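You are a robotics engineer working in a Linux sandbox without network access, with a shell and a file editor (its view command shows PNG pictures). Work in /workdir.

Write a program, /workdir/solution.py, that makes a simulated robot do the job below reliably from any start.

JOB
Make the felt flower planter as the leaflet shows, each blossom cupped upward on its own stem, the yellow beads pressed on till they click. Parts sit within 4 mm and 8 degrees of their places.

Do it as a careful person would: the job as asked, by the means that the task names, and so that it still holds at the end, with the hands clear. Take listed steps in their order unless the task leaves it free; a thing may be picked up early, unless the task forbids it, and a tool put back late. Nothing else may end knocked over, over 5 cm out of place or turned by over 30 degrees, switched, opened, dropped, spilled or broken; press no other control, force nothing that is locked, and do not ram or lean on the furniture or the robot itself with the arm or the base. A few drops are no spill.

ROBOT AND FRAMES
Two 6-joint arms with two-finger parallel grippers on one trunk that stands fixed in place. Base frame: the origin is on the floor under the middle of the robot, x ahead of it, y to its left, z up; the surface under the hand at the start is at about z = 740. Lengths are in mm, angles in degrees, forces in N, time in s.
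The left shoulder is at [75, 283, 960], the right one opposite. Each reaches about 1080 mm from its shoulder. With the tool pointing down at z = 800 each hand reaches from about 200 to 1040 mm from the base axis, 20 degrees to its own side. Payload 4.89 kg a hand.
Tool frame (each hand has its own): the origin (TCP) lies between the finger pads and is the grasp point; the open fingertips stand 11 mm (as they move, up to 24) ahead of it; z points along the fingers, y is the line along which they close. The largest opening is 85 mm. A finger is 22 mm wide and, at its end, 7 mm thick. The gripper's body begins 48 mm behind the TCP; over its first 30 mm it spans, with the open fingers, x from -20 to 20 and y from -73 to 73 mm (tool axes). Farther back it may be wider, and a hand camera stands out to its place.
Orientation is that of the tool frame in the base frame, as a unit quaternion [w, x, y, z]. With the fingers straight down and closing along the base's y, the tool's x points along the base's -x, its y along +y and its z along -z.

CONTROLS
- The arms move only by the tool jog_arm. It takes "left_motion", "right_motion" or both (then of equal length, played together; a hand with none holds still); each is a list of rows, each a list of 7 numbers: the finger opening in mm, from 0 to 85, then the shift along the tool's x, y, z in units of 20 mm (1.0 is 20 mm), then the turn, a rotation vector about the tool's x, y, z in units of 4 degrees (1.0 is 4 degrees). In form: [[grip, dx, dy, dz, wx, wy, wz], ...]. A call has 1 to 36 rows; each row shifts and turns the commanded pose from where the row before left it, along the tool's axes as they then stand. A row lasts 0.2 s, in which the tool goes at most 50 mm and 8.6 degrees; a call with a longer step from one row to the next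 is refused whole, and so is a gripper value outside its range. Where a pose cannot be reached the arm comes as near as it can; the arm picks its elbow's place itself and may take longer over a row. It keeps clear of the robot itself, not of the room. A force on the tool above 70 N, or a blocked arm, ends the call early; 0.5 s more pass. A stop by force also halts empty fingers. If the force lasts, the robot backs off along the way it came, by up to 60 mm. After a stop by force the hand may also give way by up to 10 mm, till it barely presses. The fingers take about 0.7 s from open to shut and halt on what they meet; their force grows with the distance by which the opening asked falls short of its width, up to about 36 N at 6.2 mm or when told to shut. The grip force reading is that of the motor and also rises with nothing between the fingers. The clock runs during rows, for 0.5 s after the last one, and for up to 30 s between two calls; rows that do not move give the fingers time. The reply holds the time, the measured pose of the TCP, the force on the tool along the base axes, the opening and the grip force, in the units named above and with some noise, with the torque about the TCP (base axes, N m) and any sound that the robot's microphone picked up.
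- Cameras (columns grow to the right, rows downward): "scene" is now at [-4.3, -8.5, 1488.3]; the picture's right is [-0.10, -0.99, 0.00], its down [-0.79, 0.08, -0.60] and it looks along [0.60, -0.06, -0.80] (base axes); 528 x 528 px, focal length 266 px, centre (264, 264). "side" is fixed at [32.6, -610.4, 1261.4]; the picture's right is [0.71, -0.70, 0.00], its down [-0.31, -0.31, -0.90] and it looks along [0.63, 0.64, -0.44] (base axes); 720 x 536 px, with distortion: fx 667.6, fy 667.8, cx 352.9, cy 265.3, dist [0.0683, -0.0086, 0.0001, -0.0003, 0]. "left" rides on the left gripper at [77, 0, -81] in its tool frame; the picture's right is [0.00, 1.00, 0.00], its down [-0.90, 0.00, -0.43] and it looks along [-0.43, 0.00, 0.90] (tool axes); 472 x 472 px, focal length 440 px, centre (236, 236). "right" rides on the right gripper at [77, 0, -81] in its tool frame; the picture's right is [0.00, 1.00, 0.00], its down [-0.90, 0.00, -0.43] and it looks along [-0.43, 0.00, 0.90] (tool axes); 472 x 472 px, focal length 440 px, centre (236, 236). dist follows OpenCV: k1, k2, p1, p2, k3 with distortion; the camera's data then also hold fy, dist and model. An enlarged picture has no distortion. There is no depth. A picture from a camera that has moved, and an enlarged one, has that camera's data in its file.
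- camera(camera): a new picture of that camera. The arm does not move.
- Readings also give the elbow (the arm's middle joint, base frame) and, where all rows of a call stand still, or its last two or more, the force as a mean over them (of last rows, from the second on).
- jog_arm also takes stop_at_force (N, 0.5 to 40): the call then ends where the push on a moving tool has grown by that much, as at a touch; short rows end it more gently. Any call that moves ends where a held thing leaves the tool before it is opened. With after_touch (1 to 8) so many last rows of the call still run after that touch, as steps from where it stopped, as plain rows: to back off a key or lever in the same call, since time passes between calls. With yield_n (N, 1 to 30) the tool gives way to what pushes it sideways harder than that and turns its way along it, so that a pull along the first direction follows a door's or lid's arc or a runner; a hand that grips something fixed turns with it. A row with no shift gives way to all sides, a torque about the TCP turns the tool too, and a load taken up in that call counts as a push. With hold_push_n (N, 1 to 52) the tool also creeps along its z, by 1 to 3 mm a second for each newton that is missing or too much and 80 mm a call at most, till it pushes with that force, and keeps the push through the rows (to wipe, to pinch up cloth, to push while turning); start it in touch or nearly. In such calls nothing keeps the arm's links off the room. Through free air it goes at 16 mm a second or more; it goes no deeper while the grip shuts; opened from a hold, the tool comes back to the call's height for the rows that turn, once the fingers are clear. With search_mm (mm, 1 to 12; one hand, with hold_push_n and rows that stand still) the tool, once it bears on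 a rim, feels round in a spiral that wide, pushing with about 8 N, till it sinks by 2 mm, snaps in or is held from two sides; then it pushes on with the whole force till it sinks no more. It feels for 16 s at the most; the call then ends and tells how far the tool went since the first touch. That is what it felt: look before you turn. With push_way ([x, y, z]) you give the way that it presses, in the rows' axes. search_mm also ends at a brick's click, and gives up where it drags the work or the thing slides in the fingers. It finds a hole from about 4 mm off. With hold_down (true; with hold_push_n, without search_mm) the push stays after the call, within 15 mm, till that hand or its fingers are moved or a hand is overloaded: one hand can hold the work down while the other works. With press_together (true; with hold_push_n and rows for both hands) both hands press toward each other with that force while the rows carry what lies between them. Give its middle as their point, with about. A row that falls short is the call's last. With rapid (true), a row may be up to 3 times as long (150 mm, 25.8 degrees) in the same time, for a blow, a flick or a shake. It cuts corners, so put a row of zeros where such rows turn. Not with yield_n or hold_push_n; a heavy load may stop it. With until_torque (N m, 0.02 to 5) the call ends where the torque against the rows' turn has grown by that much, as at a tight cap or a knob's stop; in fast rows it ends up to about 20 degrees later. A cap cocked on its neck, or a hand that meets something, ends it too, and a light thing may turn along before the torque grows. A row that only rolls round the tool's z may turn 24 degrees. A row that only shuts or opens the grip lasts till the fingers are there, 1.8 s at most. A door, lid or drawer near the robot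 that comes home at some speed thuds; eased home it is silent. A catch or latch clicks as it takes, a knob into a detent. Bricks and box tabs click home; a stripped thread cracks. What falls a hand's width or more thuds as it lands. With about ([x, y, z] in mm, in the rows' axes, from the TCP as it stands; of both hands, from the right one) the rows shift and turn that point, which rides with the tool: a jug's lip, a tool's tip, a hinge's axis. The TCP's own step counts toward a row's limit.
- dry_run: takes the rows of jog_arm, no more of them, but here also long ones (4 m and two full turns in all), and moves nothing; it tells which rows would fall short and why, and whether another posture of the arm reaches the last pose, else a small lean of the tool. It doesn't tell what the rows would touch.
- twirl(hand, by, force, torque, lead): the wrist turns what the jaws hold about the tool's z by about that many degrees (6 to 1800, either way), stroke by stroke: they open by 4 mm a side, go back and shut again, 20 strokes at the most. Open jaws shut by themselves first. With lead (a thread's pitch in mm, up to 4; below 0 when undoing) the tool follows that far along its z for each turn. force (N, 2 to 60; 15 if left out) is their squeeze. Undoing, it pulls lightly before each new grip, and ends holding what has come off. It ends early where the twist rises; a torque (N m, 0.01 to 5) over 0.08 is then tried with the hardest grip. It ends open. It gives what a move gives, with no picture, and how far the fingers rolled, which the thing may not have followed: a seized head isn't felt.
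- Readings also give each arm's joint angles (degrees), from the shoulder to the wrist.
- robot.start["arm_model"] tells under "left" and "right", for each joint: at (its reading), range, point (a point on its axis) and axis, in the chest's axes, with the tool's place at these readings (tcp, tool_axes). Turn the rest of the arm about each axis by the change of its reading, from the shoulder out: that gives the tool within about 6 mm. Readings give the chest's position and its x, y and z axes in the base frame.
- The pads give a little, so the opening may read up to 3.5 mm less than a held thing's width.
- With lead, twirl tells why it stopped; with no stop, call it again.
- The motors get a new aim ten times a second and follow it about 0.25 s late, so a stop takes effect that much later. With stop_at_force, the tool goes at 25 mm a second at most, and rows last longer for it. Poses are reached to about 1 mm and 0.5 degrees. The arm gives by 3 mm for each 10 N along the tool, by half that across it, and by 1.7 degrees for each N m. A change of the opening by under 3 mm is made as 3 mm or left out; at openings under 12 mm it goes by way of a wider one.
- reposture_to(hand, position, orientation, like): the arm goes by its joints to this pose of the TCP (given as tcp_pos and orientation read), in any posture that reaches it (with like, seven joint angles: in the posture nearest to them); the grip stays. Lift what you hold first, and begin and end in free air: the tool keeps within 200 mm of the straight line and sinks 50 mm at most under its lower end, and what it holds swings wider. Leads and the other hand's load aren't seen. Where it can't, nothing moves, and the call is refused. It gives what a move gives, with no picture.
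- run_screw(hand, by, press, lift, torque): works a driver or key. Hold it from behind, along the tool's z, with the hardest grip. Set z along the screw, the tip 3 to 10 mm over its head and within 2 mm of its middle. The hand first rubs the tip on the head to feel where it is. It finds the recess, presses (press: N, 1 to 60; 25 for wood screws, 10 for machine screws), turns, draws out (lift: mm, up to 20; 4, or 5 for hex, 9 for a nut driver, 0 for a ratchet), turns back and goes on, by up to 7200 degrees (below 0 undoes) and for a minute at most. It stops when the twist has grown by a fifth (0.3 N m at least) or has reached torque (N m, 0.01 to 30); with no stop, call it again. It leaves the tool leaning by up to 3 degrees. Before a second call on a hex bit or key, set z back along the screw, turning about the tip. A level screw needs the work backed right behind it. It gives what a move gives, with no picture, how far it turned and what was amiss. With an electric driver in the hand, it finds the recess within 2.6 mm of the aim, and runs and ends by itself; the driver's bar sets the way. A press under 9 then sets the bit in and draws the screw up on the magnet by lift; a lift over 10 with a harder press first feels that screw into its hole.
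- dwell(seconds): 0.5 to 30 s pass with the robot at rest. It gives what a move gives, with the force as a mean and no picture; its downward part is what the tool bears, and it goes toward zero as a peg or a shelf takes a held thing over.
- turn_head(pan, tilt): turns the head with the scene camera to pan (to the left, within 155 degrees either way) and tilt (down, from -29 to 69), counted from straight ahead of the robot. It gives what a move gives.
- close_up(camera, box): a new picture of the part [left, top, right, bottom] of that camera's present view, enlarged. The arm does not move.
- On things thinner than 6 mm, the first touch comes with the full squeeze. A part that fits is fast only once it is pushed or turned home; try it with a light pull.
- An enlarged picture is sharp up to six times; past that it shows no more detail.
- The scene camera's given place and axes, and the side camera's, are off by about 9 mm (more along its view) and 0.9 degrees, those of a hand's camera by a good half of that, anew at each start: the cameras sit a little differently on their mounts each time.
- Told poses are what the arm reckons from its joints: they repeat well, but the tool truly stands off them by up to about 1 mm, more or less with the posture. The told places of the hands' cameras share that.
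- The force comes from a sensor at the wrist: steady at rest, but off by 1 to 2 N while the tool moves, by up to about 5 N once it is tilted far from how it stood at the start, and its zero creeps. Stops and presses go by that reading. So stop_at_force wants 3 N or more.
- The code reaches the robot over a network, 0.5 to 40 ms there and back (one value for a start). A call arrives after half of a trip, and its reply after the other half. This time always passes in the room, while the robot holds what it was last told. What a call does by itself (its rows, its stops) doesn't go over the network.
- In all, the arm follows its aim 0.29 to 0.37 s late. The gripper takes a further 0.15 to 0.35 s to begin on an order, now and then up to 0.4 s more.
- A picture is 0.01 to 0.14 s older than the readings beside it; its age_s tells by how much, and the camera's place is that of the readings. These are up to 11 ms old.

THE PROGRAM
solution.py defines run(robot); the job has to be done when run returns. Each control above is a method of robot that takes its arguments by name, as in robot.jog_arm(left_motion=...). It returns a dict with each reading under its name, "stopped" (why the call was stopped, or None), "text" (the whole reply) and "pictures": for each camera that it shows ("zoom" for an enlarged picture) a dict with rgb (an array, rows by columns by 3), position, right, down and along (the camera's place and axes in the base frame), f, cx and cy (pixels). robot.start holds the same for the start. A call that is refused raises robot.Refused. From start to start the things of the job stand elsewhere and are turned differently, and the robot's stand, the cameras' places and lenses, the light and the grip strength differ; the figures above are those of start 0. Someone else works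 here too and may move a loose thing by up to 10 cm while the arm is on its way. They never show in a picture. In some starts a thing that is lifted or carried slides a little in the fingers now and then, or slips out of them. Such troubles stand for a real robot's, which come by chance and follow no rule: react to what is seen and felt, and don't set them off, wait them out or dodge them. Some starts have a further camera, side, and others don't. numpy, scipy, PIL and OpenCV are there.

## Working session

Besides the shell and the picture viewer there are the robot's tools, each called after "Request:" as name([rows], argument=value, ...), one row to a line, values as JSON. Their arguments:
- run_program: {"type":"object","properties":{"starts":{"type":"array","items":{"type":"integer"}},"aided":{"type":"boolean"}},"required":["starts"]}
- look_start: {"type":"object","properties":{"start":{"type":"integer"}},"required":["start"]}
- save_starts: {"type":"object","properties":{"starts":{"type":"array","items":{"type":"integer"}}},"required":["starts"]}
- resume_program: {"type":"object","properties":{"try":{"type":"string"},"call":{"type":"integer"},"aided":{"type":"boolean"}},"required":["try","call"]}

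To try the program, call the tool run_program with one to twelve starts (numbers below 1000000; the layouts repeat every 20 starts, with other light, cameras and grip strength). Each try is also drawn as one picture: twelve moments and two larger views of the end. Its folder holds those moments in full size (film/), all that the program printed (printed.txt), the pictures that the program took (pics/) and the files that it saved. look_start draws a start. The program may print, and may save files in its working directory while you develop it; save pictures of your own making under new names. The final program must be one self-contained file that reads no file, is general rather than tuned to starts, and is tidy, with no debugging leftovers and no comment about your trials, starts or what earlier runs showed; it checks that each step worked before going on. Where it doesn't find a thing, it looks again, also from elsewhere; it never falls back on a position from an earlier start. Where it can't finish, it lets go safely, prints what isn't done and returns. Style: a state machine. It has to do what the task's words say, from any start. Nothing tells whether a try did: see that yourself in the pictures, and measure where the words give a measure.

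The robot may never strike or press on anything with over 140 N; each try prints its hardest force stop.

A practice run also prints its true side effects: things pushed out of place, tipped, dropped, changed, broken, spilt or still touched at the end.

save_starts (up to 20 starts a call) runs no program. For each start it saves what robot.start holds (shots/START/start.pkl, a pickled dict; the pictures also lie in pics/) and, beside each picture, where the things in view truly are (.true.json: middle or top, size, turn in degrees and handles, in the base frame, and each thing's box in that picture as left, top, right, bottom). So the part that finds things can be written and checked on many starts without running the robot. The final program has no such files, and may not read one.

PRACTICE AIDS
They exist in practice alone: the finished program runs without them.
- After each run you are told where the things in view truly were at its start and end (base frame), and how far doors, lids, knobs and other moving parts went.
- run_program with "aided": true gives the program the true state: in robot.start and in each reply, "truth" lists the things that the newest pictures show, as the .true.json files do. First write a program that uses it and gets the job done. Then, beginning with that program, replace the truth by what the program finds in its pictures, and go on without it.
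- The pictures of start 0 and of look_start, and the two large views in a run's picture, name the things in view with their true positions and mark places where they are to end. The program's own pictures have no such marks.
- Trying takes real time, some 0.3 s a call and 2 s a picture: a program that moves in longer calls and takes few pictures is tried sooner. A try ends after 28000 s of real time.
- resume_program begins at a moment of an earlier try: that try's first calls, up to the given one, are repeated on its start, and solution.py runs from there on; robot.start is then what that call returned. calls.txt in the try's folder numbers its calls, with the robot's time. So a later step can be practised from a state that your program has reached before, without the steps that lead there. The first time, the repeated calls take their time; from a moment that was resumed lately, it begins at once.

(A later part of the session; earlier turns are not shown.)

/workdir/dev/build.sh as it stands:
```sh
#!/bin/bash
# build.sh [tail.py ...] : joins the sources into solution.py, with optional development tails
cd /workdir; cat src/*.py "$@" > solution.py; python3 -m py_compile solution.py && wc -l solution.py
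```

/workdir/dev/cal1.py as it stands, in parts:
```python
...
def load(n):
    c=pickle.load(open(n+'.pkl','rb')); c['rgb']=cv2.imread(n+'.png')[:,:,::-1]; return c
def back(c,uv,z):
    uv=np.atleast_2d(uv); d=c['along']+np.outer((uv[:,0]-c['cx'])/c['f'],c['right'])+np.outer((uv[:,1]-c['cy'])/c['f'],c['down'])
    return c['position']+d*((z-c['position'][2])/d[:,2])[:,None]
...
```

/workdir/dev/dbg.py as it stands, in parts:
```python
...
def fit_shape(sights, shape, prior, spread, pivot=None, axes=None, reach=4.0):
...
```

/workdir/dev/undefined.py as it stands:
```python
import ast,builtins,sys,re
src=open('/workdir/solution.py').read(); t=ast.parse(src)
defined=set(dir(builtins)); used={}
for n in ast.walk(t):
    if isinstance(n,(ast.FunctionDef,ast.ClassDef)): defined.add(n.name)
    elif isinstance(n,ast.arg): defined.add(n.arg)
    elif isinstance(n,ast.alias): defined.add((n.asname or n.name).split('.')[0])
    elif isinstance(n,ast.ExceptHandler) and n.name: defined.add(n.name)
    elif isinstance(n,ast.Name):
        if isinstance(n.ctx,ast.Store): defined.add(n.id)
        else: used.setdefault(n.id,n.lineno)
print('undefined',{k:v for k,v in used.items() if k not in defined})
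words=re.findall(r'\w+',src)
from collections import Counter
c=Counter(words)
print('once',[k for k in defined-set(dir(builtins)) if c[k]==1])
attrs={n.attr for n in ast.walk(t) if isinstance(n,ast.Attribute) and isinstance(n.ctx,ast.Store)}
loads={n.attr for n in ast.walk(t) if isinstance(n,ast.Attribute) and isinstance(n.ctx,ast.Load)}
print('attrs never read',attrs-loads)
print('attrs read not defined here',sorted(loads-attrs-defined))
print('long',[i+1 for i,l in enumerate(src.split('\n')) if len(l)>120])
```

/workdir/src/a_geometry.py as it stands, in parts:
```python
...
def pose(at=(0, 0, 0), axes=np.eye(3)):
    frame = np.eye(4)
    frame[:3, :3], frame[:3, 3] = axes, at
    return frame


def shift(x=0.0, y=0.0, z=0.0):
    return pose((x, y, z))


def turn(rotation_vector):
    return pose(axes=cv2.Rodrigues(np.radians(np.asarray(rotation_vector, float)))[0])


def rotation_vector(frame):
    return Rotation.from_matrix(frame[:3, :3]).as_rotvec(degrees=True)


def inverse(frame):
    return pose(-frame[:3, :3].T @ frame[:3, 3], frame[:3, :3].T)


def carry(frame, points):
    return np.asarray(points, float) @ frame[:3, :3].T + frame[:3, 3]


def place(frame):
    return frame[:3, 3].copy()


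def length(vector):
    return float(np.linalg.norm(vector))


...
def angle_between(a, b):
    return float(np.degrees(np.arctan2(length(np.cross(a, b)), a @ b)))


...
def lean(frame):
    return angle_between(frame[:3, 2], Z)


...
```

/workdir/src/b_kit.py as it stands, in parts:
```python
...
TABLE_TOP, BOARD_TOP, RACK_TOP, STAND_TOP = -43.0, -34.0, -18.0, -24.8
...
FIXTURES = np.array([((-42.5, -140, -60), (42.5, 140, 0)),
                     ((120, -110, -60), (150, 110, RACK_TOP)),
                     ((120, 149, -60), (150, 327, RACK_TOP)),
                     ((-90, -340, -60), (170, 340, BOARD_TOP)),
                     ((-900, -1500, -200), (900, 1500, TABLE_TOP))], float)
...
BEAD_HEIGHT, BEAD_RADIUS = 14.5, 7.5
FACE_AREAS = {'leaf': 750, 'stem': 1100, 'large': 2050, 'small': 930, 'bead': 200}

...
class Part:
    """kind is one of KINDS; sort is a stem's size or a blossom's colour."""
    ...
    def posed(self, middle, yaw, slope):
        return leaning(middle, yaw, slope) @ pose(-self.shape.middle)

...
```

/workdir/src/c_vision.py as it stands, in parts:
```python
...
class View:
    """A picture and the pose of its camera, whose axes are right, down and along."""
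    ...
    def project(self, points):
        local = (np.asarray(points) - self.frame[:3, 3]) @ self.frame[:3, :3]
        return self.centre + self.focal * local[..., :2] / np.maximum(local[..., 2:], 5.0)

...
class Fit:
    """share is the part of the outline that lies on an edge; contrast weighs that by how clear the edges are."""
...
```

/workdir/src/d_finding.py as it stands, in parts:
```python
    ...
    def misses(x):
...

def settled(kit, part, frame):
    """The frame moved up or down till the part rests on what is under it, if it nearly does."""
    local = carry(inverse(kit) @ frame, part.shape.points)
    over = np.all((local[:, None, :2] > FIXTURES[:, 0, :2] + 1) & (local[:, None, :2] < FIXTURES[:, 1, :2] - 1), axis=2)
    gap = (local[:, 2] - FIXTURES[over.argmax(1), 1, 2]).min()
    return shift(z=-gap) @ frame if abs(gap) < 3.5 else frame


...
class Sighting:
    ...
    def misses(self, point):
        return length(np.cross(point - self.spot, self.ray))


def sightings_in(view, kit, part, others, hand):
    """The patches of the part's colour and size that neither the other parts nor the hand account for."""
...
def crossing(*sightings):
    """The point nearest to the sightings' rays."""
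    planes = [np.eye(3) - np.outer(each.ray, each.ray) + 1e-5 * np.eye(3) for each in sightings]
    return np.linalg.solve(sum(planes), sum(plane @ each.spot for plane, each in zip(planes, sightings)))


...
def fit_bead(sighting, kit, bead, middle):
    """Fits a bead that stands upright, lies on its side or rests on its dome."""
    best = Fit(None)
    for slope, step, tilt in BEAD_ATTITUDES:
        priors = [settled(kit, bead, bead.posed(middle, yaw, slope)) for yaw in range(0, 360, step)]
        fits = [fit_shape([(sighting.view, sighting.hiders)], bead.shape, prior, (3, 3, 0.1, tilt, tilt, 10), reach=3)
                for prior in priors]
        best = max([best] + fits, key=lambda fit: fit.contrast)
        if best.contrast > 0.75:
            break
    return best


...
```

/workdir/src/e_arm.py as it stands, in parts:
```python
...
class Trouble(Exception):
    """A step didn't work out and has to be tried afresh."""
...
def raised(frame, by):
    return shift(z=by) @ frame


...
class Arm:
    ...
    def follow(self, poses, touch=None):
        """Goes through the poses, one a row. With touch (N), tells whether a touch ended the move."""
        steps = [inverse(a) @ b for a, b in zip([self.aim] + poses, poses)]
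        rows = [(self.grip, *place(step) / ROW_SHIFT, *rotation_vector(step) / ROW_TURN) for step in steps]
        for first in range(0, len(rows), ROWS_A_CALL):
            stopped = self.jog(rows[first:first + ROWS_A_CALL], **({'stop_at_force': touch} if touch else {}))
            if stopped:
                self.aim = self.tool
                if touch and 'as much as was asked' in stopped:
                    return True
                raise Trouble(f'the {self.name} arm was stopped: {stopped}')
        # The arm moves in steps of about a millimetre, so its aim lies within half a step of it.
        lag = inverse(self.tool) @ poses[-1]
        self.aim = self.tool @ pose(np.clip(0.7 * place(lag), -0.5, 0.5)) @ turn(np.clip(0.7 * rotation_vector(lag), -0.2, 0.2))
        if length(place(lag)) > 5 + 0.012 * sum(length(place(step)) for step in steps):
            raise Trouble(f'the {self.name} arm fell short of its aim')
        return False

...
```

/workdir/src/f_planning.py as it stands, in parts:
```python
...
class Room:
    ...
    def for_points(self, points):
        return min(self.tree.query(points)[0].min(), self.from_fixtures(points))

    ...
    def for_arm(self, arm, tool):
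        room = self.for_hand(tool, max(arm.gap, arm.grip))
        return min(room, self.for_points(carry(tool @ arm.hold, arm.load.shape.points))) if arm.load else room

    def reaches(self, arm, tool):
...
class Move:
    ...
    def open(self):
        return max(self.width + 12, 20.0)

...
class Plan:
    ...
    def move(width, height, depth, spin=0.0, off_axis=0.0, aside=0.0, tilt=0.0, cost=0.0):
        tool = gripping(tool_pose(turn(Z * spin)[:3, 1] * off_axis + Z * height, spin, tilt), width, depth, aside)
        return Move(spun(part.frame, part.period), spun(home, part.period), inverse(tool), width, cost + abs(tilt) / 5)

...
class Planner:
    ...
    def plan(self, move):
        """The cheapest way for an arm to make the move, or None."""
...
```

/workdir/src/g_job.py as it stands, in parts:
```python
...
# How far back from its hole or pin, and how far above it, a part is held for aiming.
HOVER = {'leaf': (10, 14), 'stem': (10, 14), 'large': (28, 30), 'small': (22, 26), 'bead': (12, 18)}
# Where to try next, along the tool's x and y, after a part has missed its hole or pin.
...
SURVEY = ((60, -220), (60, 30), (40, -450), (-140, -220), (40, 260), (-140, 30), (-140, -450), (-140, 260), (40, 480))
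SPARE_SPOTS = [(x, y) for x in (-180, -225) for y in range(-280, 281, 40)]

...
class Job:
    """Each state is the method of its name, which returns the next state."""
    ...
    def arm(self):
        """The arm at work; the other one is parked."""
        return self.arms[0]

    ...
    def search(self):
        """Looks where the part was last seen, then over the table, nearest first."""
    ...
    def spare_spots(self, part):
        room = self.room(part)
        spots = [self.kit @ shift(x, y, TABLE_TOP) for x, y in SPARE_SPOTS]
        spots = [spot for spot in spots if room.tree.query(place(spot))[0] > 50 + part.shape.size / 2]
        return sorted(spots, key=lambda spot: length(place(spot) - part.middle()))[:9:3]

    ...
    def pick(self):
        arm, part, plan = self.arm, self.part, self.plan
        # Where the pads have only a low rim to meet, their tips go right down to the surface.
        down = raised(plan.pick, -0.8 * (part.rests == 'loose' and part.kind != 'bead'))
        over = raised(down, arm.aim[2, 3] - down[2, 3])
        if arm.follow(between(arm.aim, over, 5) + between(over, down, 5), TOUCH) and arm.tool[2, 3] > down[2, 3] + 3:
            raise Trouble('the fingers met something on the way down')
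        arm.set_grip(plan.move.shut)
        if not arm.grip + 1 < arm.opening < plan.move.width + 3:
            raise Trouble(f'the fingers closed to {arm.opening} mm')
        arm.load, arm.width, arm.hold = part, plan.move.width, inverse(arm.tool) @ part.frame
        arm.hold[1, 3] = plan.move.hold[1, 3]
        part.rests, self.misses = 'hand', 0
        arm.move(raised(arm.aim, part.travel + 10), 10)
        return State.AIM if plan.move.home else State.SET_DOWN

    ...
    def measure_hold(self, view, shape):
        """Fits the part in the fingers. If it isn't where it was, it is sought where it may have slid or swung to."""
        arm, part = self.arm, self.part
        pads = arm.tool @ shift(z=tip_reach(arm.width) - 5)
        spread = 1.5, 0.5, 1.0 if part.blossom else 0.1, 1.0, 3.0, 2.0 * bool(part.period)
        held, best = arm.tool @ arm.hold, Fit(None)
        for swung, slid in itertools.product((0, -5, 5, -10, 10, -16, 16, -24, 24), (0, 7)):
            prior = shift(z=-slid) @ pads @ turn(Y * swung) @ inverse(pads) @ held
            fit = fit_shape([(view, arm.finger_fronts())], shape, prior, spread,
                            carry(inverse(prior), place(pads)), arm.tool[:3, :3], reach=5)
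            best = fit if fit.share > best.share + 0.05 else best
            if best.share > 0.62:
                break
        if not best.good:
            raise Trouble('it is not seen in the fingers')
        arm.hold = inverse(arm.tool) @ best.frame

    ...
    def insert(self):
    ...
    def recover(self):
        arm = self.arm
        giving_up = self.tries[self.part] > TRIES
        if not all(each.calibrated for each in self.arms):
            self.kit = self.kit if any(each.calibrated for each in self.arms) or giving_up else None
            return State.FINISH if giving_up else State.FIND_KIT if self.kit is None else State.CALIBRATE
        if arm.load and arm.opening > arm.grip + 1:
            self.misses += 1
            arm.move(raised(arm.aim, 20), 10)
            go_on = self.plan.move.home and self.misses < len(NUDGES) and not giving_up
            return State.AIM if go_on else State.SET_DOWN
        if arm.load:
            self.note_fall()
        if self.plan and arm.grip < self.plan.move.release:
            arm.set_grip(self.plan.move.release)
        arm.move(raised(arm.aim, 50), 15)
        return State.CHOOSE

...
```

View /workdir/dev/m.png

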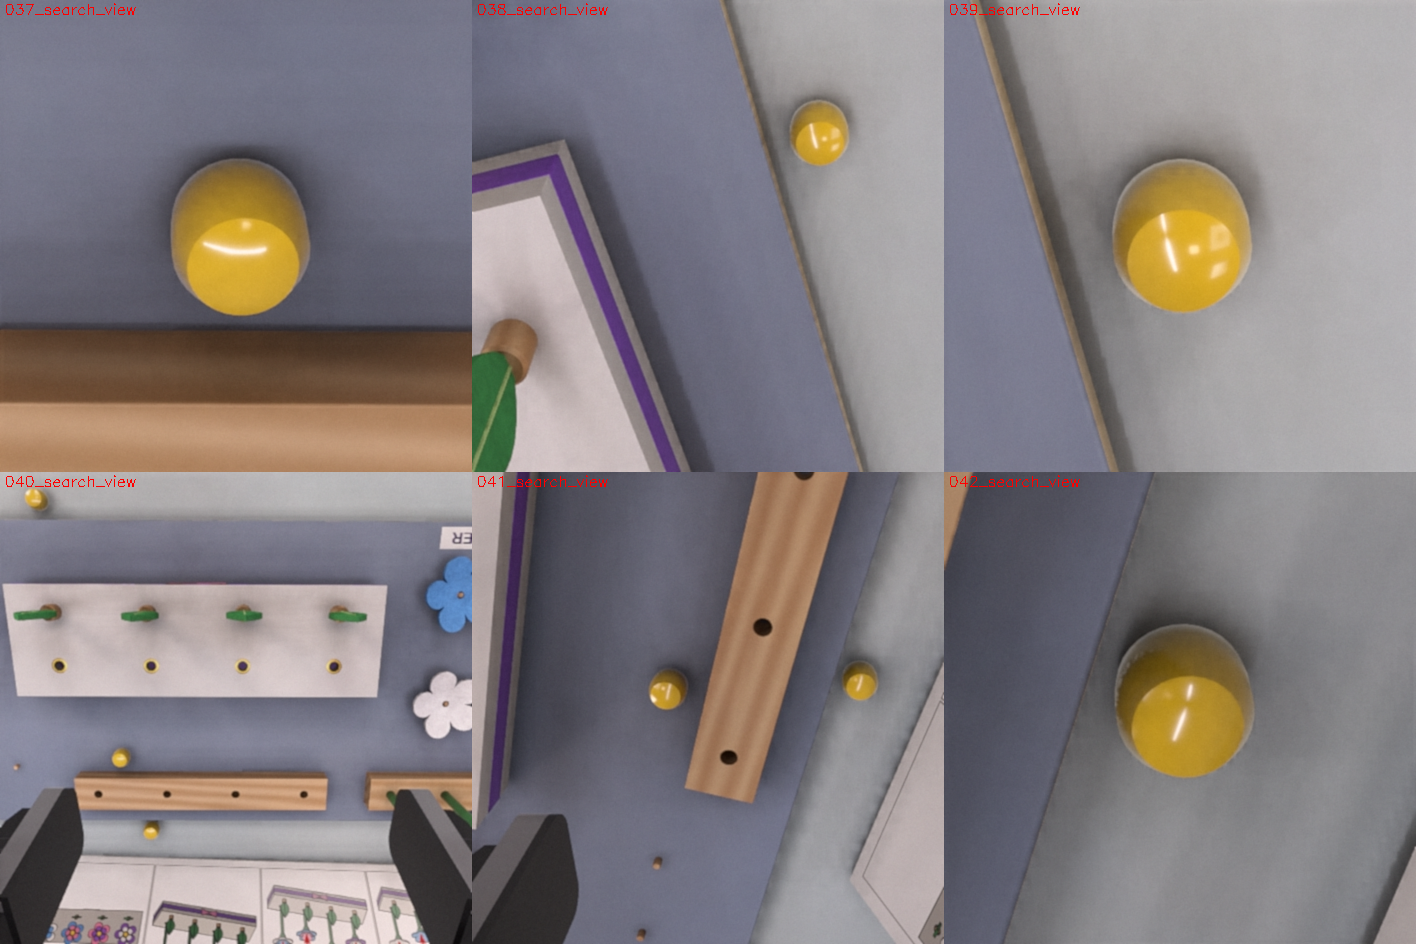

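```bash
cd /workdir; python3 - <<'E'
import glob,re
for f in sorted(glob.glob('runs/01[0-9]_*/log.txt')):
    L=open(f).read().split('\n'); kz=None; last=''
    out=[]
    for l in L:
        m=re.search(r'mount.*kit \[\s*(\S+)\s+(\S+)\s+(\S+)\s*\]',l)
        if m and kz is None: kz=float(m.group(3))
        if 'examine' in l: last=l
        m=re.search(r'-> True \[\s*(\S+)\s+(\S+)\s+(\S+?)\s*\] axis \[(.*)\]',l)
        if m and 'bead' in last:
            z=float(m.group(3))-kz
            out.append(f'{z:.1f}'+('' if m.group(4).split()[-1]=='1.' else '*'))
    print(f.split('/')[1],' '.join(out))
E
```

```text
010_start0 
011_start1 
011_start11 
011_start5 
011_start9 
012_start1 
012_start11 
012_start5 
012_start9 
013_start13 
013_start15 
013_start2 
013_start7 
014_start11 
015_start0 -26.7 -26.7 -26.7 -26.8 -35.8 -26.8
015_start4 -26.7 -26.7 -26.7 -35.5* -35.8 -26.8
016_start22 -26.7 -26.7 -32.0 -31.9 -26.7 -35.8 -26.4* -35.8
016_start23 -26.7 -26.8 -26.8 -26.8
016_start26 -25.1 -25.1 -26.8 -22.8 -35.8
016_start27 -26.7 -26.8 -26.7 -26.7 -35.8 -35.8 -35.8
016_start28 -26.7 -26.7 -26.8 -26.7 -35.8
016_start30 -26.7 -35.5* -35.8 -35.5* -35.8 -35.8
```

```bash
cd /workdir; grep -n -E "mount|examine|-> |plan bead|PICK bead|!!!" runs/016_start26/log.txt | cut -c1-190; grep -A3 "PICK bead" runs/016_start2[68]/log.txt | cut -c1-150 | grep -E " 1  \["; grep -B12 -A8 '!!!' runs/016_start28/log.txt | cut -c1-180 | tail -50
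```

```text
10:   26.5    mount [-2.08  0.28  8.54] [-0.26 -0.78 -0.32] kit [554.23   0.58 782.43] 0.16498322978093594 rms 0.08594306648715075 [2, 2, 2, 2, 2, 2, 2, 2, 2, 2, 2, 2, 2, 2]
18:   50.7    mount [ 1.72 -0.95 -3.31] [-0.25 -0.05 -0.16] kit [555.8    0.28 784.71] 0.28142137283263763 rms 0.12108535475775142 [2, 2, 2, 2, 2, 2, 2, 2, 2, 2, 2, 2, 2, 2]
103:  128.1    examine bead of flower 1 [ 720.77 -232.48  748.43] area 170
105:  131.3    -> True [ 716.49 -231.73  757.31] axis [-0.04 -0.07  1.  ]
106:  131.3    examine bead of flower 3 [ 717.08 -278.8   748.43] area 175
108:  140.6    -> True [ 712.1  -276.54  757.31] axis [-0.04 -0.08  1.  ]
110:  150.9    examine bead of flower 2 [654.58  -7.81 748.43] area 159
112:  154.1    -> True [651.51  -5.58 755.68] axis [0. 0. 1.]
113:  154.1    examine bead of flower 4 [638.24 110.94 748.43] area 164
115:  155.9    -> True [634.37 108.58 759.58] axis [0. 0. 1.]
118:  155.9    plan bead of flower 4: right home False width 15.0 cost 7.5 pick yaw 90 tilt 0 put yaw 90 tilt 0 lean 0->0 foot 188.0
121:  175.8 PICK bead of flower 4 cpu 45
133:  194.9    examine bead of flower 4 [377.22 121.83 739.43] area 152
135:  198.2    -> True [374.72 123.05 746.67] axis [0. 0. 1.]
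385:  485.9    plan bead of flower 1: right home True width 15.0 cost 4.3 pick yaw -1 tilt 5 put yaw 0 tilt 0 lean 5->0 foot 188.0
388:  490.9 PICK bead of flower 1 cpu 79
414:  519.3    plan bead of flower 3: right home True width 15.0 cost 4.0 pick yaw -33 tilt 5 put yaw -45 tilt 0 lean 5->0 foot 188.0
417:  525.7 PICK bead of flower 3 cpu 82
442:  551.8    plan bead of flower 2: left home True width 15.0 cost 10.6 pick yaw -163 tilt 0 put yaw -105 tilt 0 lean 0->0 foot 188.0
446:  563.4 PICK bead of flower 2 cpu 85
474:  593.9    plan bead of flower 4: left home True width 15.0 cost 3.9 pick yaw -98 tilt 0 put yaw -105 tilt 0 lean 0->0 foot 188.0
477:  599.4 PICK bead of flower 4 cpu 89
runs/016_start26/log.txt-  181.5       r 1  [635.5 102.8 778. ] yaw 90.2 tilt 0.3 open 14.9 gf 26.0 F [-0.5, 0.2, 1.0] 
runs/016_start26/log.txt-  496.5       r 1  [ 713.7 -233.   778. ] yaw -1.0 tilt 4.8 open 14.9 gf 25.4 F [-1.1, -0.1, 1.1] 
runs/016_start26/log.txt-  531.2       r 1  [ 710.6 -278.   778.3] yaw -32.7 tilt 4.8 open 15.1 gf 25.6 F [-1.4, -0.6, 0.4] 
runs/016_start26/log.txt-  569.0       l 1  [651.02  -6.39 777.62] yaw -163.0 tilt 0.0 open 14.9 gf 25.2 F [-1.5, 0.5, 0.8] 
runs/016_start26/log.txt-  604.9       l 1  [375.48 122.47 767.02] yaw -97.8 tilt 0.3 open 14.9 gf 24.6 F [-1.7, -0.7, 1.2] 
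runs/016_start28/log.txt-  166.1       r 1  [676.6  81.  773.6] yaw -29.9 tilt 0.2 open 14.8 gf 19.8 F [-0.2, -0.4, 0.9] 
runs/016_start28/log.txt-  465.3       r 1  [ 691.8 -256.4  776.7] yaw 11.9 tilt 0.1 open 14.8 gf 22.5 F [-0.4, -0.2, 0.6] 
runs/016_start28/log.txt-  499.3       r 1  [ 666.8 -379.8  777. ] yaw 46.8 tilt 0.3 open 14.8 gf 22.9 F [-0.1, 0.0, 1.0] 
runs/016_start28/log.txt-  535.4       r 1  [ 772.8 -340.6  776.4] yaw -6.8 tilt 0.2 open 14.8 gf 22.5 F [-0.5, 0.3, 0.5] 
runs/016_start28/log.txt-  567.2       r 1  [425.8  70.8 767.2] yaw -1.9 tilt 0.1 open 14.8 gf 23.2 F [-0.5, -0.3, 1.0] 
  494.6    fit 118_locate share 0.95 n 174 d [-0.33 -0.18  0.08] rot [0. 0. 0.] at [ 666.96 -379.74  756.09]
  494.6 PICK bead of flower 3 cpu 61
  498.0       r 13 {'stop_at_force': 4.0} [ 666.8 -379.8  777. ] yaw 46.8 tilt 0.3 open 26.7 gf 0.0 F [-0.2, 0.3, 0.9] 
  499.3       r 1  [ 666.8 -379.8  777. ] yaw 46.8 tilt 0.3 open 14.8 gf 22.9 F [-0.1, 0.0, 1.0] 
  500.3       r 2  [ 667.  -379.8  797. ] yaw 46.8 tilt 0.3 open 14.8 gf 23.3 F [0.1, 0.0, 0.0] 
  500.3 AIM bead of flower 3 cpu 61
  504.3       r 16  [630.5 -76.8 914.4] yaw 45.2 tilt 0.2 open 14.8 gf 22.6 F [-0.2, 0.0, 0.6] 
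  504.3    fit 119_aim share 0.83 n 176 d [1.78 0.03 0.04] rot [0.93 0.92 0.  ] at [629.33 -78.06 893.37]
  504.3    fit 120_aim share 0.87 n 43 d [0.   0.01 0.  ] rot [-0.28 -0.02 -0.  ] at [622.61 -84.12 862.74]
  504.3 INSERT bead of flower 3 cpu 62
  506.0       r 4  [624.  -83.5 901.2] yaw 45.2 tilt 1.2 open 14.8 gf 22.6 F [-0.3, 0.1, 0.7] 
  507.5       r 5 {'stop_at_force': 4.0} [624.5 -83.6 897.8] yaw 45.2 tilt 1.2 open 14.8 gf 22.6 F [-0.2, 0.0, 1.7] ["stopped in row 5 (right hand): the force on the tool changed b
  507.5    !!! Trouble('it stopped 6 mm short')
  507.5 RECOVER bead of flower 3 cpu 62
  508.5       r 2  [623.9 -83.5 917.9] yaw 45.2 tilt 1.2 open 14.8 gf 22.9 F [0.0, -0.7, 0.1] 
  508.5 AIM bead of flower 3 cpu 62
  509.6       r 2  [631.7 -74.8 919.8] yaw 45.2 tilt 1.4 open 14.8 gf 23.2 F [-0.3, -0.2, 0.6] 
  509.6    fit 122_aim share 0.77 n 177 d [-2.32  0.17 -0.01] rot [-0.54 -2.3  -0.  ] at [632.43 -73.61 895.98]
  509.6    fit 123_aim share 0.85 n 42 d [-0.    0.01 -0.  ] rot [-0.14 -0.06  0.  ] at [622.54 -84.37 862.74]
  509.6 INSERT bead of flower 3 cpu 62
  511.3       r 4  [622.4 -84.7 903.6] yaw 45.1 tilt 1.3 open 14.8 gf 22.7 F [-0.3, 0.0, 0.8] 
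```

```bash
cd /workdir; cat dev/base.py | head -40; cat > dev/beadgap.py <<'E'
import sys,glob,pickle,re
sys.path.insert(0,'/workdir/dev')
import numpy as np, cv2
src=''.join(open(f).read() for f in sorted(glob.glob('/workdir/src/*.py')))
exec(src)
np.set_printoptions(suppress=True,precision=1)
bead=Part('bead','',0)
for run in sorted(glob.glob('/workdir/runs/01[56]_*')):
    views=[]
    for f in sorted(glob.glob(run+'/*_search_view.pkl')):
        cam,frame,cast,tool,kit=pickle.load(open(f,'rb'))
        rgb=cv2.imread(f[:-4]+'.png')[:,:,::-1]
        views.append((f[-19:-16],View(dict(rgb=rgb,**cam),frame,cast),kit))
    whole=None; out=[]
    for name,v,kit in views:
        ss=sightings_in(v,kit,bead,[],[])
        if v.focal<500: whole=ss; continue
        if v.focal<1800 or not ss or not whole: continue
        s=min(ss,key=lambda s:length(v.project(s.spot)-v.size/2))
        f=min(whole,key=lambda f:f.misses(crossing(f,s)))
        m=crossing(f,s)
        if f.misses(m)>3 or angle_between(f.ray,s.ray)<12: continue
        loc=carry(inverse(kit),m)
        on=-34 if -90<loc[0]<170 and abs(loc[1])<340 else -43
        out.append(f'{loc[2]-on-7.25:.1f}({angle_between(f.ray,s.ray):.0f})')
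    print(run[-12:],' '.join(out))
E
python3 dev/beadgap.py
```

```text
import sys,pickle,glob,json,time
for _f in sorted(glob.glob('/workdir/src/*.py')): exec(compile(open(_f).read(),_f,'exec'))
np.set_printoptions(suppress=True,precision=2,linewidth=170)
def truth(i):
    t=json.load(open(f'/workdir/shots/{i}/pics/000_scene.true.json')); t=[x for x in t.values() if isinstance(x,list)][0]
    return np.array([e for e in t if e['name']=='large pink blossom'][0]['centre'])-[608,241,764]+[555,-50,783.3]
def told(c): return pose(c['position'],np.c_[c['right'],c['down'],c['along']])
def load_fit(f):
    d=pickle.load(open(f,'rb')); sights=[]
    for p,fr,cast,h in d['views']:
        p=dict(p); p['rgb']=cv2.imdecode(p['rgb'],1); v=View(p,fr,cast); v.raw=p['rgb']; sights.append((v,h))
    d['sights']=sights; d['shape']=Shape(*d['shape']); return d
def refit(d,shape=None,**kw):
    a=dict(prior=d['prior'],spread=d['spread'],pivot=d['pivot'],axes=d['axes'],reach=d['reach']); a.update(kw)
    shape=shape or d['shape']
    r=fit_shape(d['sights'],shape,**a)
    A=np.eye(3) if a['axes'] is None else a['axes']; c=shape.middle if a['pivot'] is None else a['pivot']
    return r,A.T@(carry(r.frame,c)-carry(a['prior'],c)),A.T@rotation_vector(r.frame@inverse(a['prior']))
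def draw(view,shape,frame,hiders=(),up=1):
    img=cv2.resize(np.ascontiguousarray(view.raw[:,:,::-1]),None,fx=up,fy=up,interpolation=cv2.INTER_CUBIC)
    pts,_,_=outline(view,shape,frame,5); px=view.project(carry(frame,pts))
    for p in px[view.lookup(view.cover(hiders),px)==0]:
        q=np.round((p+.5)*up-.5).astype(int); cv2.circle(img,tuple(q.tolist()),1,(0,0,255),-1)
    return img
def load_view(f):
    p,fr,cast,tool,kit=pickle.load(open(f[:-4]+'.pkl','rb')); p['rgb']=cv2.imread(f[:-4]+'.png')[:,:,::-1].copy()
    v=View(p,fr,cast); v.raw=p['rgb']; v.tool=tool; v.kit=kit; return v
s/015_start0 -1.1(16) -0.6(26) -0.4(31) -0.1(22) 1.3(22) 0.5(22)
s/015_start4 0.6(19) 1.8(23) 0.7(25) 0.1(13) 1.1(52) 3.5(23) 0.7(22)
/016_start22 0.8(30) 1.4(19) 3.8(16) 3.9(23) 259.8(51) 0.9(22) 0.4(34) 0.3(49) -1.2(23)
/016_start23 -0.7(24) -210.9(22) 0.1(21) 1.6(19)
/016_start26 0.8(29) 2.1(33) 2.8(29) 3.5(15) 3.4(22)
/016_start27 1.0(25) 0.7(30) 1.7(14) 1.8(25) -0.3(22) -1.3(22) -1.5(20)
/016_start28 0.9(25) 1.7(18) 0.8(23) -1.6(17) 2.1(22)
/016_start30 0.4(24) 0.5(23) 0.9(22) 0.9(34) -0.9(16) 2.0(23) 0.7(22)
```

```bash
cd /workdir; python3 - <<'E'
import re
def sub(f,a,b,n=1):
    s=open(f).read(); assert s.count(a)==n,(f,a,s.count(a)); open(f,'w').write(s.replace(a,b))
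d='src/d_finding.py'
sub(d,'''def settled(kit, part, frame):
    """The frame moved up or down till the part rests on what is under it, if it nearly does."""
    local = carry(inverse(kit) @ frame, part.shape.points)
    over = np.all((local[:, None, :2] > FIXTURES[:, 0, :2] + 1) & (local[:, None, :2] < FIXTURES[:, 1, :2] - 1), axis=2)
    gap = (local[:, 2] - FIXTURES[over.argmax(1), 1, 2]).min()
    return shift(z=-gap) @ frame if abs(gap) < 3.5 else frame
''','''def heights(kit, points):
    """How high each point is over the table or the fixture beneath it."""
    local = carry(inverse(kit), points)
    over = (local[:, None, :2] > FIXTURES[:, 0, :2] + 1) & (local[:, None, :2] < FIXTURES[:, 1, :2] - 1)
    return local[:, 2] - FIXTURES[over.all(2).argmax(1), 1, 2]


def settled(kit, part, frame):
    """The frame moved up or down till the part rests on what is under it, if it nearly does."""
    gap = heights(kit, carry(frame, part.shape.points)).min()
    return shift(z=-gap) @ frame if abs(gap) < 3.5 else frame
''')
sub(d,'''        priors = [settled(kit, bead, bead.posed(middle, yaw, slope)) for yaw in range(0, 360, step)]
        fits = [fit_shape([(sighting.view, sighting.hiders)], bead.shape, prior, (3, 3, 0.1, tilt, tilt, 10), reach=3)
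                for prior in priors]
        best = max([best] + fits, key=lambda fit: fit.contrast)
''','''        gap = heights(kit, [middle])[0] + carry(bead.posed((0, 0, 0), 0, slope), bead.shape.points)[:, 2].min()
        at = middle - gap * sighting.ray / sighting.ray[2] if abs(gap) < 6.5 else middle
        fits = [fit_shape(sights, bead.shape, bead.posed(at, yaw, slope), (3, 3, 0.1, tilt, tilt, 10), reach=3)
                for yaw in range(0, 360, step)]
        fits = [fit for fit in fits if not slope or lean(fit.frame) > 14]
        best = max([best] + fits, key=lambda fit: fit.contrast)
''')
sub(d,'''    best = Fit(None)
    for slope, step, tilt in BEAD''','''    sights, best = [(sighting.view, sighting.hiders)], Fit(None)
    for slope, step, tilt in BEAD''')
b='src/b_kit.py'
sub(b,'''FACE_AREAS =''','''# How far a part may slide down in the fingers before it leaves them.
SLIDES = {'leaf': 24, 'stem': 18, 'large': 4, 'small': 4, 'bead': 7}
FACE_AREAS =''')
f='src/f_planning.py'
sub(f,'''        return min(room, self.for_points(carry(tool @ arm.hold, arm.load.shape.points))) if arm.load else room
''','''        if arm.load:
            load = carry(tool @ arm.hold, arm.load.shape.points)
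            room = min(room, self.for_points(np.vstack([load, load - Z * SLIDES[arm.load.kind]])))
        return room
''')
e='src/e_arm.py'
sub(e,'''        # The arm moves in steps of about a millimetre, so its aim lies within half a step of it.
        lag = inverse(self.tool) @ poses[-1]
        self.aim = self.tool @ pose(np.clip(0.7 * place(lag), -0.5, 0.5)) @ turn(np.clip(0.7 * rotation_vector(lag), -0.2, 0.2))
''','''        # The arm moves in steps of about a millimetre, so its aim lies within half a step unless it is held back.
        lag = inverse(self.tool) @ poses[-1]
        slack = pose(np.clip(0.7 * place(lag), -0.5, 0.5)) @ turn(np.clip(0.7 * rotation_vector(lag), -0.2, 0.2))
        self.aim = poses[-1] if length(self.reply[self.name + '_force']) > 9 else self.tool @ slack
''')
g='src/g_job.py'
sub(g,"HOVER = {'leaf': (10, 14), 'stem': (10, 14),","HOVER = {'leaf': (4, 31), 'stem': (7, 25),")
sub(g,'''SPARE_SPOTS = [(x, y) for x in (-180, -225) for y in range(-280, 281, 40)]''','''SPARE_SPOTS = [(x, y) for x in (-135, -180) for y in range(-280, 281, 40)]''')
sub(g,'''        room = self.room(part)
        spots = [self.kit @ shift(x, y, TABLE_TOP) for x, y in SPARE_SPOTS]
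''','''        """Free spots before the board; all but a bead go farther from its edge."""
        room = self.room(part)
        spots = [self.kit @ shift(x - 45 * (part.kind != 'bead'), y, TABLE_TOP) for x, y in SPARE_SPOTS]
''')
sub(g,'''            raise Trouble(f'the fingers closed to {arm.opening} mm')
''','''            raise Trouble(f'the fingers closed to {arm.opening} mm')
        if part.kind == 'bead' and arm.opening < plan.move.width - 1.5:
            part.frame = raised(part.frame, -2.5)
            raise Trouble('the fingers have only its top')
''')
sub(g,'''        for swung, slid in itertools.product((0, -5, 5, -10, 10, -16, 16, -24, 24), (0, 7)):
''','''        slides = range(0, SLIDES[part.kind] + 1, 6)
        for swung, slid in itertools.product((0, -5, 5, -10, 10, -16, 16, -24, 24), slides):
''')
E
grep -n "slid" runs/016_start23/log.txt | head -3; grep -n -B12 -A30 '!!!' runs/016_start23/log.txt | cut -c1-170 | head -80
```

```text
18-   49.7    mount [-6.86  0.99  1.34] [ 0.26  0.18 -0.06] kit [654.88 -99.92 783.39] 0.020589006081205695 rms 0.11777850360429465 [2, 2, 1, 2, 2, 2, 2, 2, 2, 2, 2, 2, 2
19-   49.7 CHOOSE  cpu 9
20-   49.7 LOCATE leaf of flower 1 cpu 9
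21-   49.7    plan leaf of flower 1: left home True width 4.0 cost 4.1 pick yaw -90 tilt 0 put yaw -90 tilt 0 lean 0->0 foot 188.0
22-   52.3       l 5  [790.23  -9.14 865.77] yaw -90.1 tilt 0.1 open 20.1 gf 0.1 F [-0.3, 0.8, -0.1] 
23-   52.3    fit 012_locate share 0.89 n 125 d [ 0.55 -0.06  0.01] rot [ 0.43 -0.26  1.24] at [790.6   -9.84 798.47]
24-   52.3 PICK leaf of flower 1 cpu 9
25-   55.5       l 12 {'stop_at_force': 4.0} [790.53  -9.44 812.77] yaw -89.0 tilt 0.4 open 20.1 gf 0.1 F [-0.2, 0.4, 0.3] 
26-   56.9       l 1  [790.53  -9.44 812.77] yaw -88.5 tilt 0.4 open 2.4 gf 30.9 F [-0.6, 0.4, 0.4] 
27-   58.2       l 3  [790.33  -9.54 836.47] yaw -88.5 tilt 0.4 open 3.1 gf 20.0 F [0.1, 0.5, -0.6] 
28-   58.2 AIM leaf of flower 1 cpu 9
29-   60.3       l 7  [633.24  -5.04 869.47] yaw -89.6 tilt 0.9 open 2.4 gf 31.2 F [0.9, -1.2, 18.2] 
30:   60.3    !!! Trouble('the left arm fell short of its aim')
31-   60.3 RECOVER leaf of flower 1 cpu 9
32-   61.4       l 2  [632.74  -3.94 879.17] yaw -89.6 tilt 0.2 open 2.7 gf 31.3 F [-0.7, 0.6, -0.6] 
33:   61.4    !!! Trouble('the left arm fell short of its aim')
34-   61.4 RECOVER leaf of flower 1 cpu 9
35-   62.4       l 2  [633.24  -3.94 899.77] yaw -89.6 tilt 0.3 open 2.7 gf 30.8 F [-0.2, 0.5, -0.6] 
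36-   62.4 AIM leaf of flower 1 cpu 9
37-   63.5       l 2  [634.54  -3.75 869.27] yaw -90.0 tilt 0.4 open 2.4 gf 30.7 F [-0.1, 1.8, 10.8] 
38-   63.5    fit 015_aim share 0.20 n 74 d [ 1.31 -0.27  0.  ] rot [ 0.57  2.94 -0.35] at [634.05  -1.17 819.48]
39-   63.5    fit 016_aim share 0.22 n 92 d [ 0.67  0.06 -0.  ] rot [0.64 4.14 0.02] at [634.27  -0.67 812.54]
40-   63.5    fit 017_aim share 0.29 n 57 d [-0.18 -0.46  0.  ] rot [ 0.91 -1.51  0.4 ] at [633.66  -7.74 819.68]
41-   63.5    fit 018_aim share 0.22 n 78 d [ 0.94 -0.11  0.  ] rot [0.38 2.96 0.08] at [634.26  -3.86 812.49]
42-   63.5    fit 019_aim share 0.21 n 79 d [ 0.05 -0.28  0.  ] rot [ 0.57  1.04 -0.31] at [634.03  -0.77 819.61]
43-   63.5    fit 020_aim share 0.23 n 101 d [1.49 0.68 0.  ] rot [-0.59  2.72 -0.33] at [635.68   1.9  812.71]
44-   63.5    fit 021_aim share 0.19 n 39 d [-0.64 -0.12 -0.  ] rot [ 0.26 -1.27  0.12] at [634.36 -10.72 820.09]
45-   63.5    fit 022_aim share 0.21 n 54 d [-0.54 -0.19 -0.  ] rot [ 0.41 -1.19  0.16] at [634.15 -10.73 813.09]
46-   63.5    fit 023_aim share 0.25 n 91 d [ 0.73 -0.08  0.  ] rot [ 0.66  1.65 -0.13] at [634.19   2.9  820.05]
47-   63.5    fit 024_aim share 0.27 n 104 d [0.26 0.44 0.  ] rot [-0.66  2.66  0.08] at [635.51   3.28 813.18]
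48-   63.5    fit 025_aim share 0.28 n 39 d [-0.29 -0.17 -0.  ] rot [ 0.32 -1.04  0.35] at [634.23 -13.37 820.87]
49-   63.5    fit 026_aim share 0.20 n 49 d [-0.19 -0.09 -0.  ] rot [ 0.2  -0.55  0.16] at [634.38 -13.09 813.79]
50-   63.5    fit 027_aim share 0.24 n 103 d [1.15 0.7  0.  ] rot [-0.16  0.73  0.02] at [635.42   5.96 820.7 ]
51-   63.5    fit 028_aim share 0.27 n 103 d [0.34 0.13 0.  ] rot [-0.71 -2.4   0.49] at [635.29   3.24 813.29]
52-   63.5    fit 029_aim share 0.43 n 34 d [-0.06 -0.36  0.  ] rot [0.44 0.09 0.77] at [633.87 -16.59 822.18]
53-   63.5    fit 030_aim share 0.23 n 41 d [ 0.15 -0.13  0.  ] rot [0.22 0.5  0.25] at [634.3  -16.12 815.09]
54-   63.5    fit 031_aim share 0.25 n 111 d [1.18 0.77 0.  ] rot [-0.09 -1.18 -0.05] at [635.43   9.08 821.79]
55-   63.5    fit 032_aim share 0.30 n 115 d [-0.06 -0.27  0.  ] rot [ 0.14 -0.39 -0.2 ] at [634.23   8.18 814.96]
56:   63.5    !!! Trouble('it is not seen in the fingers')
57-   63.5 RECOVER leaf of flower 1 cpu 11
58-   66.4       l 2  [633.34  -3.74 884.17] yaw -90.1 tilt 0.5 open 2.4 gf 31.0 F [-0.1, 0.4, -0.6] 
59-   66.4 AIM leaf of flower 1 cpu 11
60-   67.5       l 2  [632.44  -3.84 869.17] yaw -89.6 tilt 0.5 open 2.4 gf 30.6 F [-0.4, 0.9, 4.0] 
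61-   67.5    fit 034_aim share 0.19 n 77 d [ 0.97 -0.15  0.  ] rot [ 0.62  3.21 -0.1 ] at [631.95  -1.54 819.39]
62-   67.5    fit 035_aim share 0.22 n 92 d [0.91 0.09 0.  ] rot [0.49 3.85 0.04] at [632.2   -0.78 812.42]
63-   67.5    fit 036_aim share 0.23 n 54 d [-0.7  -0.37 -0.  ] rot [ 0.71 -2.3   0.23] at [631.72  -8.85 819.65]
64-   67.5    fit 037_aim share 0.20 n 81 d [1.15 0.02 0.  ] rot [0.48 3.95 0.31] at [632.15  -3.17 812.37]
65-   67.5    fit 038_aim share 0.18 n 77 d [ 0.08 -0.17 -0.  ] rot [ 0.64  0.87 -0.25] at [631.91  -1.   819.5 ]
66-   67.5    fit 039_aim share 0.23 n 99 d [0.93 0.24 0.  ] rot [-0.32  2.46  0.14] at [632.88   1.01 812.59]
67-   67.5    fit 040_aim share 0.17 n 37 d [-0.52 -0.05 -0.  ] rot [ 0.13 -1.4   0.04] at [632.37 -10.84 820.02]
68-   67.5    fit 041_aim share 0.24 n 53 d [-0.69 -0.16 -0.  ] rot [ 0.38 -2.13  0.17] at [632.08 -11.65 813.11]
69-   67.5    fit 042_aim share 0.27 n 95 d [1.16 0.47 0.  ] rot [-1.33  2.45  1.09] at [633.69   3.58 820.03]
70-   67.5    fit 043_aim share 0.28 n 106 d [0.33 0.46 0.  ] rot [-0.7   2.28  0.26] at [633.36   2.95 813.02]
71-   67.5    fit 044_aim share 0.28 n 39 d [-0.05 -0.15  0.  ] rot [ 0.25 -0.37  0.31] at [632.19 -12.96 820.67]
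72-   67.5    fit 045_aim share 0.21 n 48 d [-0.09 -0.07 -0.  ] rot [ 0.14 -0.16  0.12] at [632.34 -12.91 813.64]
73-   67.5    fit 046_aim share 0.24 n 102 d [1.02 0.53 0.  ] rot [-0.46  0.86  0.36] at [633.21   5.74 820.61]
74-   67.5    fit 047_aim share 0.31 n 103 d [0.63 0.5  0.  ] rot [-0.67 -2.72  0.32] at [633.38   3.15 813.13]
75-   67.5    fit 048_aim share 0.46 n 34 d [-0.11 -0.38  0.  ] rot [ 0.49 -0.19  0.87] at [631.73 -16.95 822.16]
76-   67.5    fit 049_aim share 0.22 n 41 d [ 0.24 -0.13  0.  ] rot [0.22 0.8  0.25] at [632.21 -16.01 814.94]
77-   67.5    fit 050_aim share 0.23 n 109 d [-0.08 -0.21  0.  ] rot [-0.06 -1.08  0.08] at [632.21   7.71 821.7 ]
78-   67.5    fit 051_aim share 0.31 n 110 d [-0.07 -0.26  0.  ] rot [-0.38 -4.72  0.87] at [632.54   5.31 814.03]
79:   67.5    !!! Trouble('it is not seen in the fingers')
80-   67.5 RECOVER leaf of flower 1 cpu 13
81-   70.4       l 2  [632.74  -3.94 888.07] yaw -89.6 tilt 0.6 open 2.4 gf 31.4 F [-0.6, 0.4, -0.6] 
82-   70.4 AIM leaf of flower 1 cpu 13
83-   71.5       l 2  [632.94  -4.14 870.27] yaw -89.6 tilt 0.6 open 2.4 gf 31.2 F [-0.8, 0.4, 0.1] 
84-   71.5    fit 053_aim share 0.17 n 77 d [ 1.52 -0.3   0.  ] rot [ 0.46  3.05 -0.29] at [632.31  -1.45 820.47]
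85-   71.5    fit 054_aim share 0.20 n 93 d [1.01 0.05 0.  ] rot [0.51 3.61 0.16] at [632.58  -1.22 813.51]
86-   71.5    fit 055_aim share 0.30 n 60 d [-0.21 -0.48  0.  ] rot [ 0.96 -0.88  0.27] at [631.9   -7.97 820.66]
87-   71.5    fit 056_aim share 0.23 n 79 d [ 1.15 -0.09  0.  ] rot [0.38 3.1  0.11] at [632.54  -4.1  813.48]
88-   71.5    fit 057_aim share 0.20 n 81 d [ 0.43 -0.17  0.  ] rot [ 0.65  1.93 -0.13] at [632.33  -0.45 820.65]
89-   71.5    fit 058_aim share 0.22 n 101 d [1.45 0.68 0.  ] rot [-0.71  2.94 -0.22] at [633.98   1.47 813.71]
90-   71.5    fit 059_aim share 0.23 n 45 d [-0.44 -0.23 -0.  ] rot [ 0.44 -1.46  0.31] at [632.44 -11.16 821.13]
91-   71.5    fit 060_aim share 0.21 n 57 d [-0.46 -0.19 -0.  ] rot [ 0.37 -1.35  0.18] at [632.48 -11.29 814.12]
92-   71.5    fit 061_aim share 0.28 n 95 d [0.98 0.46 0.  ] rot [-1.3   2.61  0.91] at [634.08   3.11 821.14]
93-   71.5    fit 062_aim share 0.26 n 104 d [0.48 0.29 0.  ] rot [-0.71  2.27  0.4 ] at [633.64   2.71 814.11]
94-   71.5    fit 063_aim share 0.29 n 42 d [-0.23 -0.18 -0.  ] rot [ 0.34 -0.8   0.34] at [632.54 -13.73 821.86]
95-   71.5    fit 064_aim share 0.23 n 53 d [ 0.5  -0.16  0.  ] rot [0.34 1.45 0.27] at [632.52 -11.66 814.51]
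96-   71.5    fit 065_aim share 0.22 n 103 d [0.63 0.54 0.  ] rot [-0.43  1.47  0.18] at [633.62   5.29 821.79]
97-   71.5    fit 066_aim share 0.25 n 104 d [0.48 0.17 0.  ] rot [-0.56 -2.54  0.73] at [633.46   2.74 814.24]
```

```bash
cd /workdir; cat > dev/t5.py <<'E'

# grips parts higher than the program believes, as if they had slid down
_pick = Job.pick
_slid = set()
def _pickhigh(self):
    part = self.part
    rng = np.random.default_rng([int(abs(self.robot.start['pictures']['scene']['position'][0]) * 100), self.parts.index(part)])
    if part not in _slid and self.plan.move.home:
        _slid.add(part)
        by = rng.uniform(0.1, 1) * {'leaf': 24, 'stem': 17, 'large': 3, 'small': 3, 'bead': 3.5}[part.kind]
        L('   SLIDE', part, by)
        print('SLIDE', part, round(by, 1))
        part.frame = self.plan.source = raised(self.plan.source, by)
    return _pick(self)
Job.pick = _pickhigh
KEEP = False
def STOP(job, name): return name == 'choose' and all(p.done for p in job.parts if p.kind in ('leaf', 'stem'))
E
dev/build.sh dev/dbg.py dev/t5.py; python3 dev/undefined.py
```

```text
2017 solution.py
undefined {}
once ['__str__', 'find_kit', 'insert', 'verify', 'finish', 'os', '__post_init__']
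attrs never read set()
attrs read not defined here ['GaussianBlur', 'INTER_LINEAR', 'MORPH_CLOSE', 'MORPH_ELLIPSE', 'MORPH_OPEN', 'Refused', 'Rodrigues', 'T', 'add', 'allclose', 'append', 'arange', 'arctan2', 'argmax', 'argmin', 'argwhere', 'array', 'as_matrix', 'as_rotvec', 'asarray', 'ascontiguousarray', 'astype', 'bincount', 'broadcast_arrays', 'c_', 'ceil', 'chain', 'circle', 'clip', 'close_up', 'concatenate', 'connectedComponents', 'convexHull', 'copy', 'cov', 'cross', 'cumsum', 'default_rng', 'degrees', 'dilate', 'dump', 'eigvalsh', 'exp', 'eye', 'fillConvexPoly', 'flatnonzero', 'float32', 'from_matrix', 'from_quat', 'full', 'fun', 'geomspace', 'get', 'getStructuringElement', 'gradient', 'hstack', 'hypot', 'imencode', 'imwrite', 'inf', 'int32', 'isin', 'islice', 'items', 'jog_arm', 'join', 'linalg', 'linspace', 'log', 'lower', 'maximum', 'mean', 'median', 'minimum', 'morphologyEx', 'moveaxis', 'ndarray', 'norm', 'ones', 'outer', 'partition', 'percentile', 'pi', 'pinv', 'pop', 'process_time', 'product', 'ptp', 'putText', 'query', 'query_ball_point', 'r_', 'radians', 'random', 'ravel', 'reduce', 'remap', 'reshape', 'reverse', 'roll', 'searchsorted', 'set_printoptions', 'split', 'sqrt', 'stack', 'startswith', 'strip', 'take_along_axis', 'tanh', 'tobytes', 'tolist', 'turn_head', 'uint8', 'uniform', 'unravel_index', 'upper', 'values', 'vstack', 'where', 'zeros']
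long [247, 350, 772, 1128, 1214, 1306, 1533, 1579, 1612, 1916, 1917, 1920, 1934, 1941, 1942, 1948, 1958, 1959, 1960, 1998, 2007]
```

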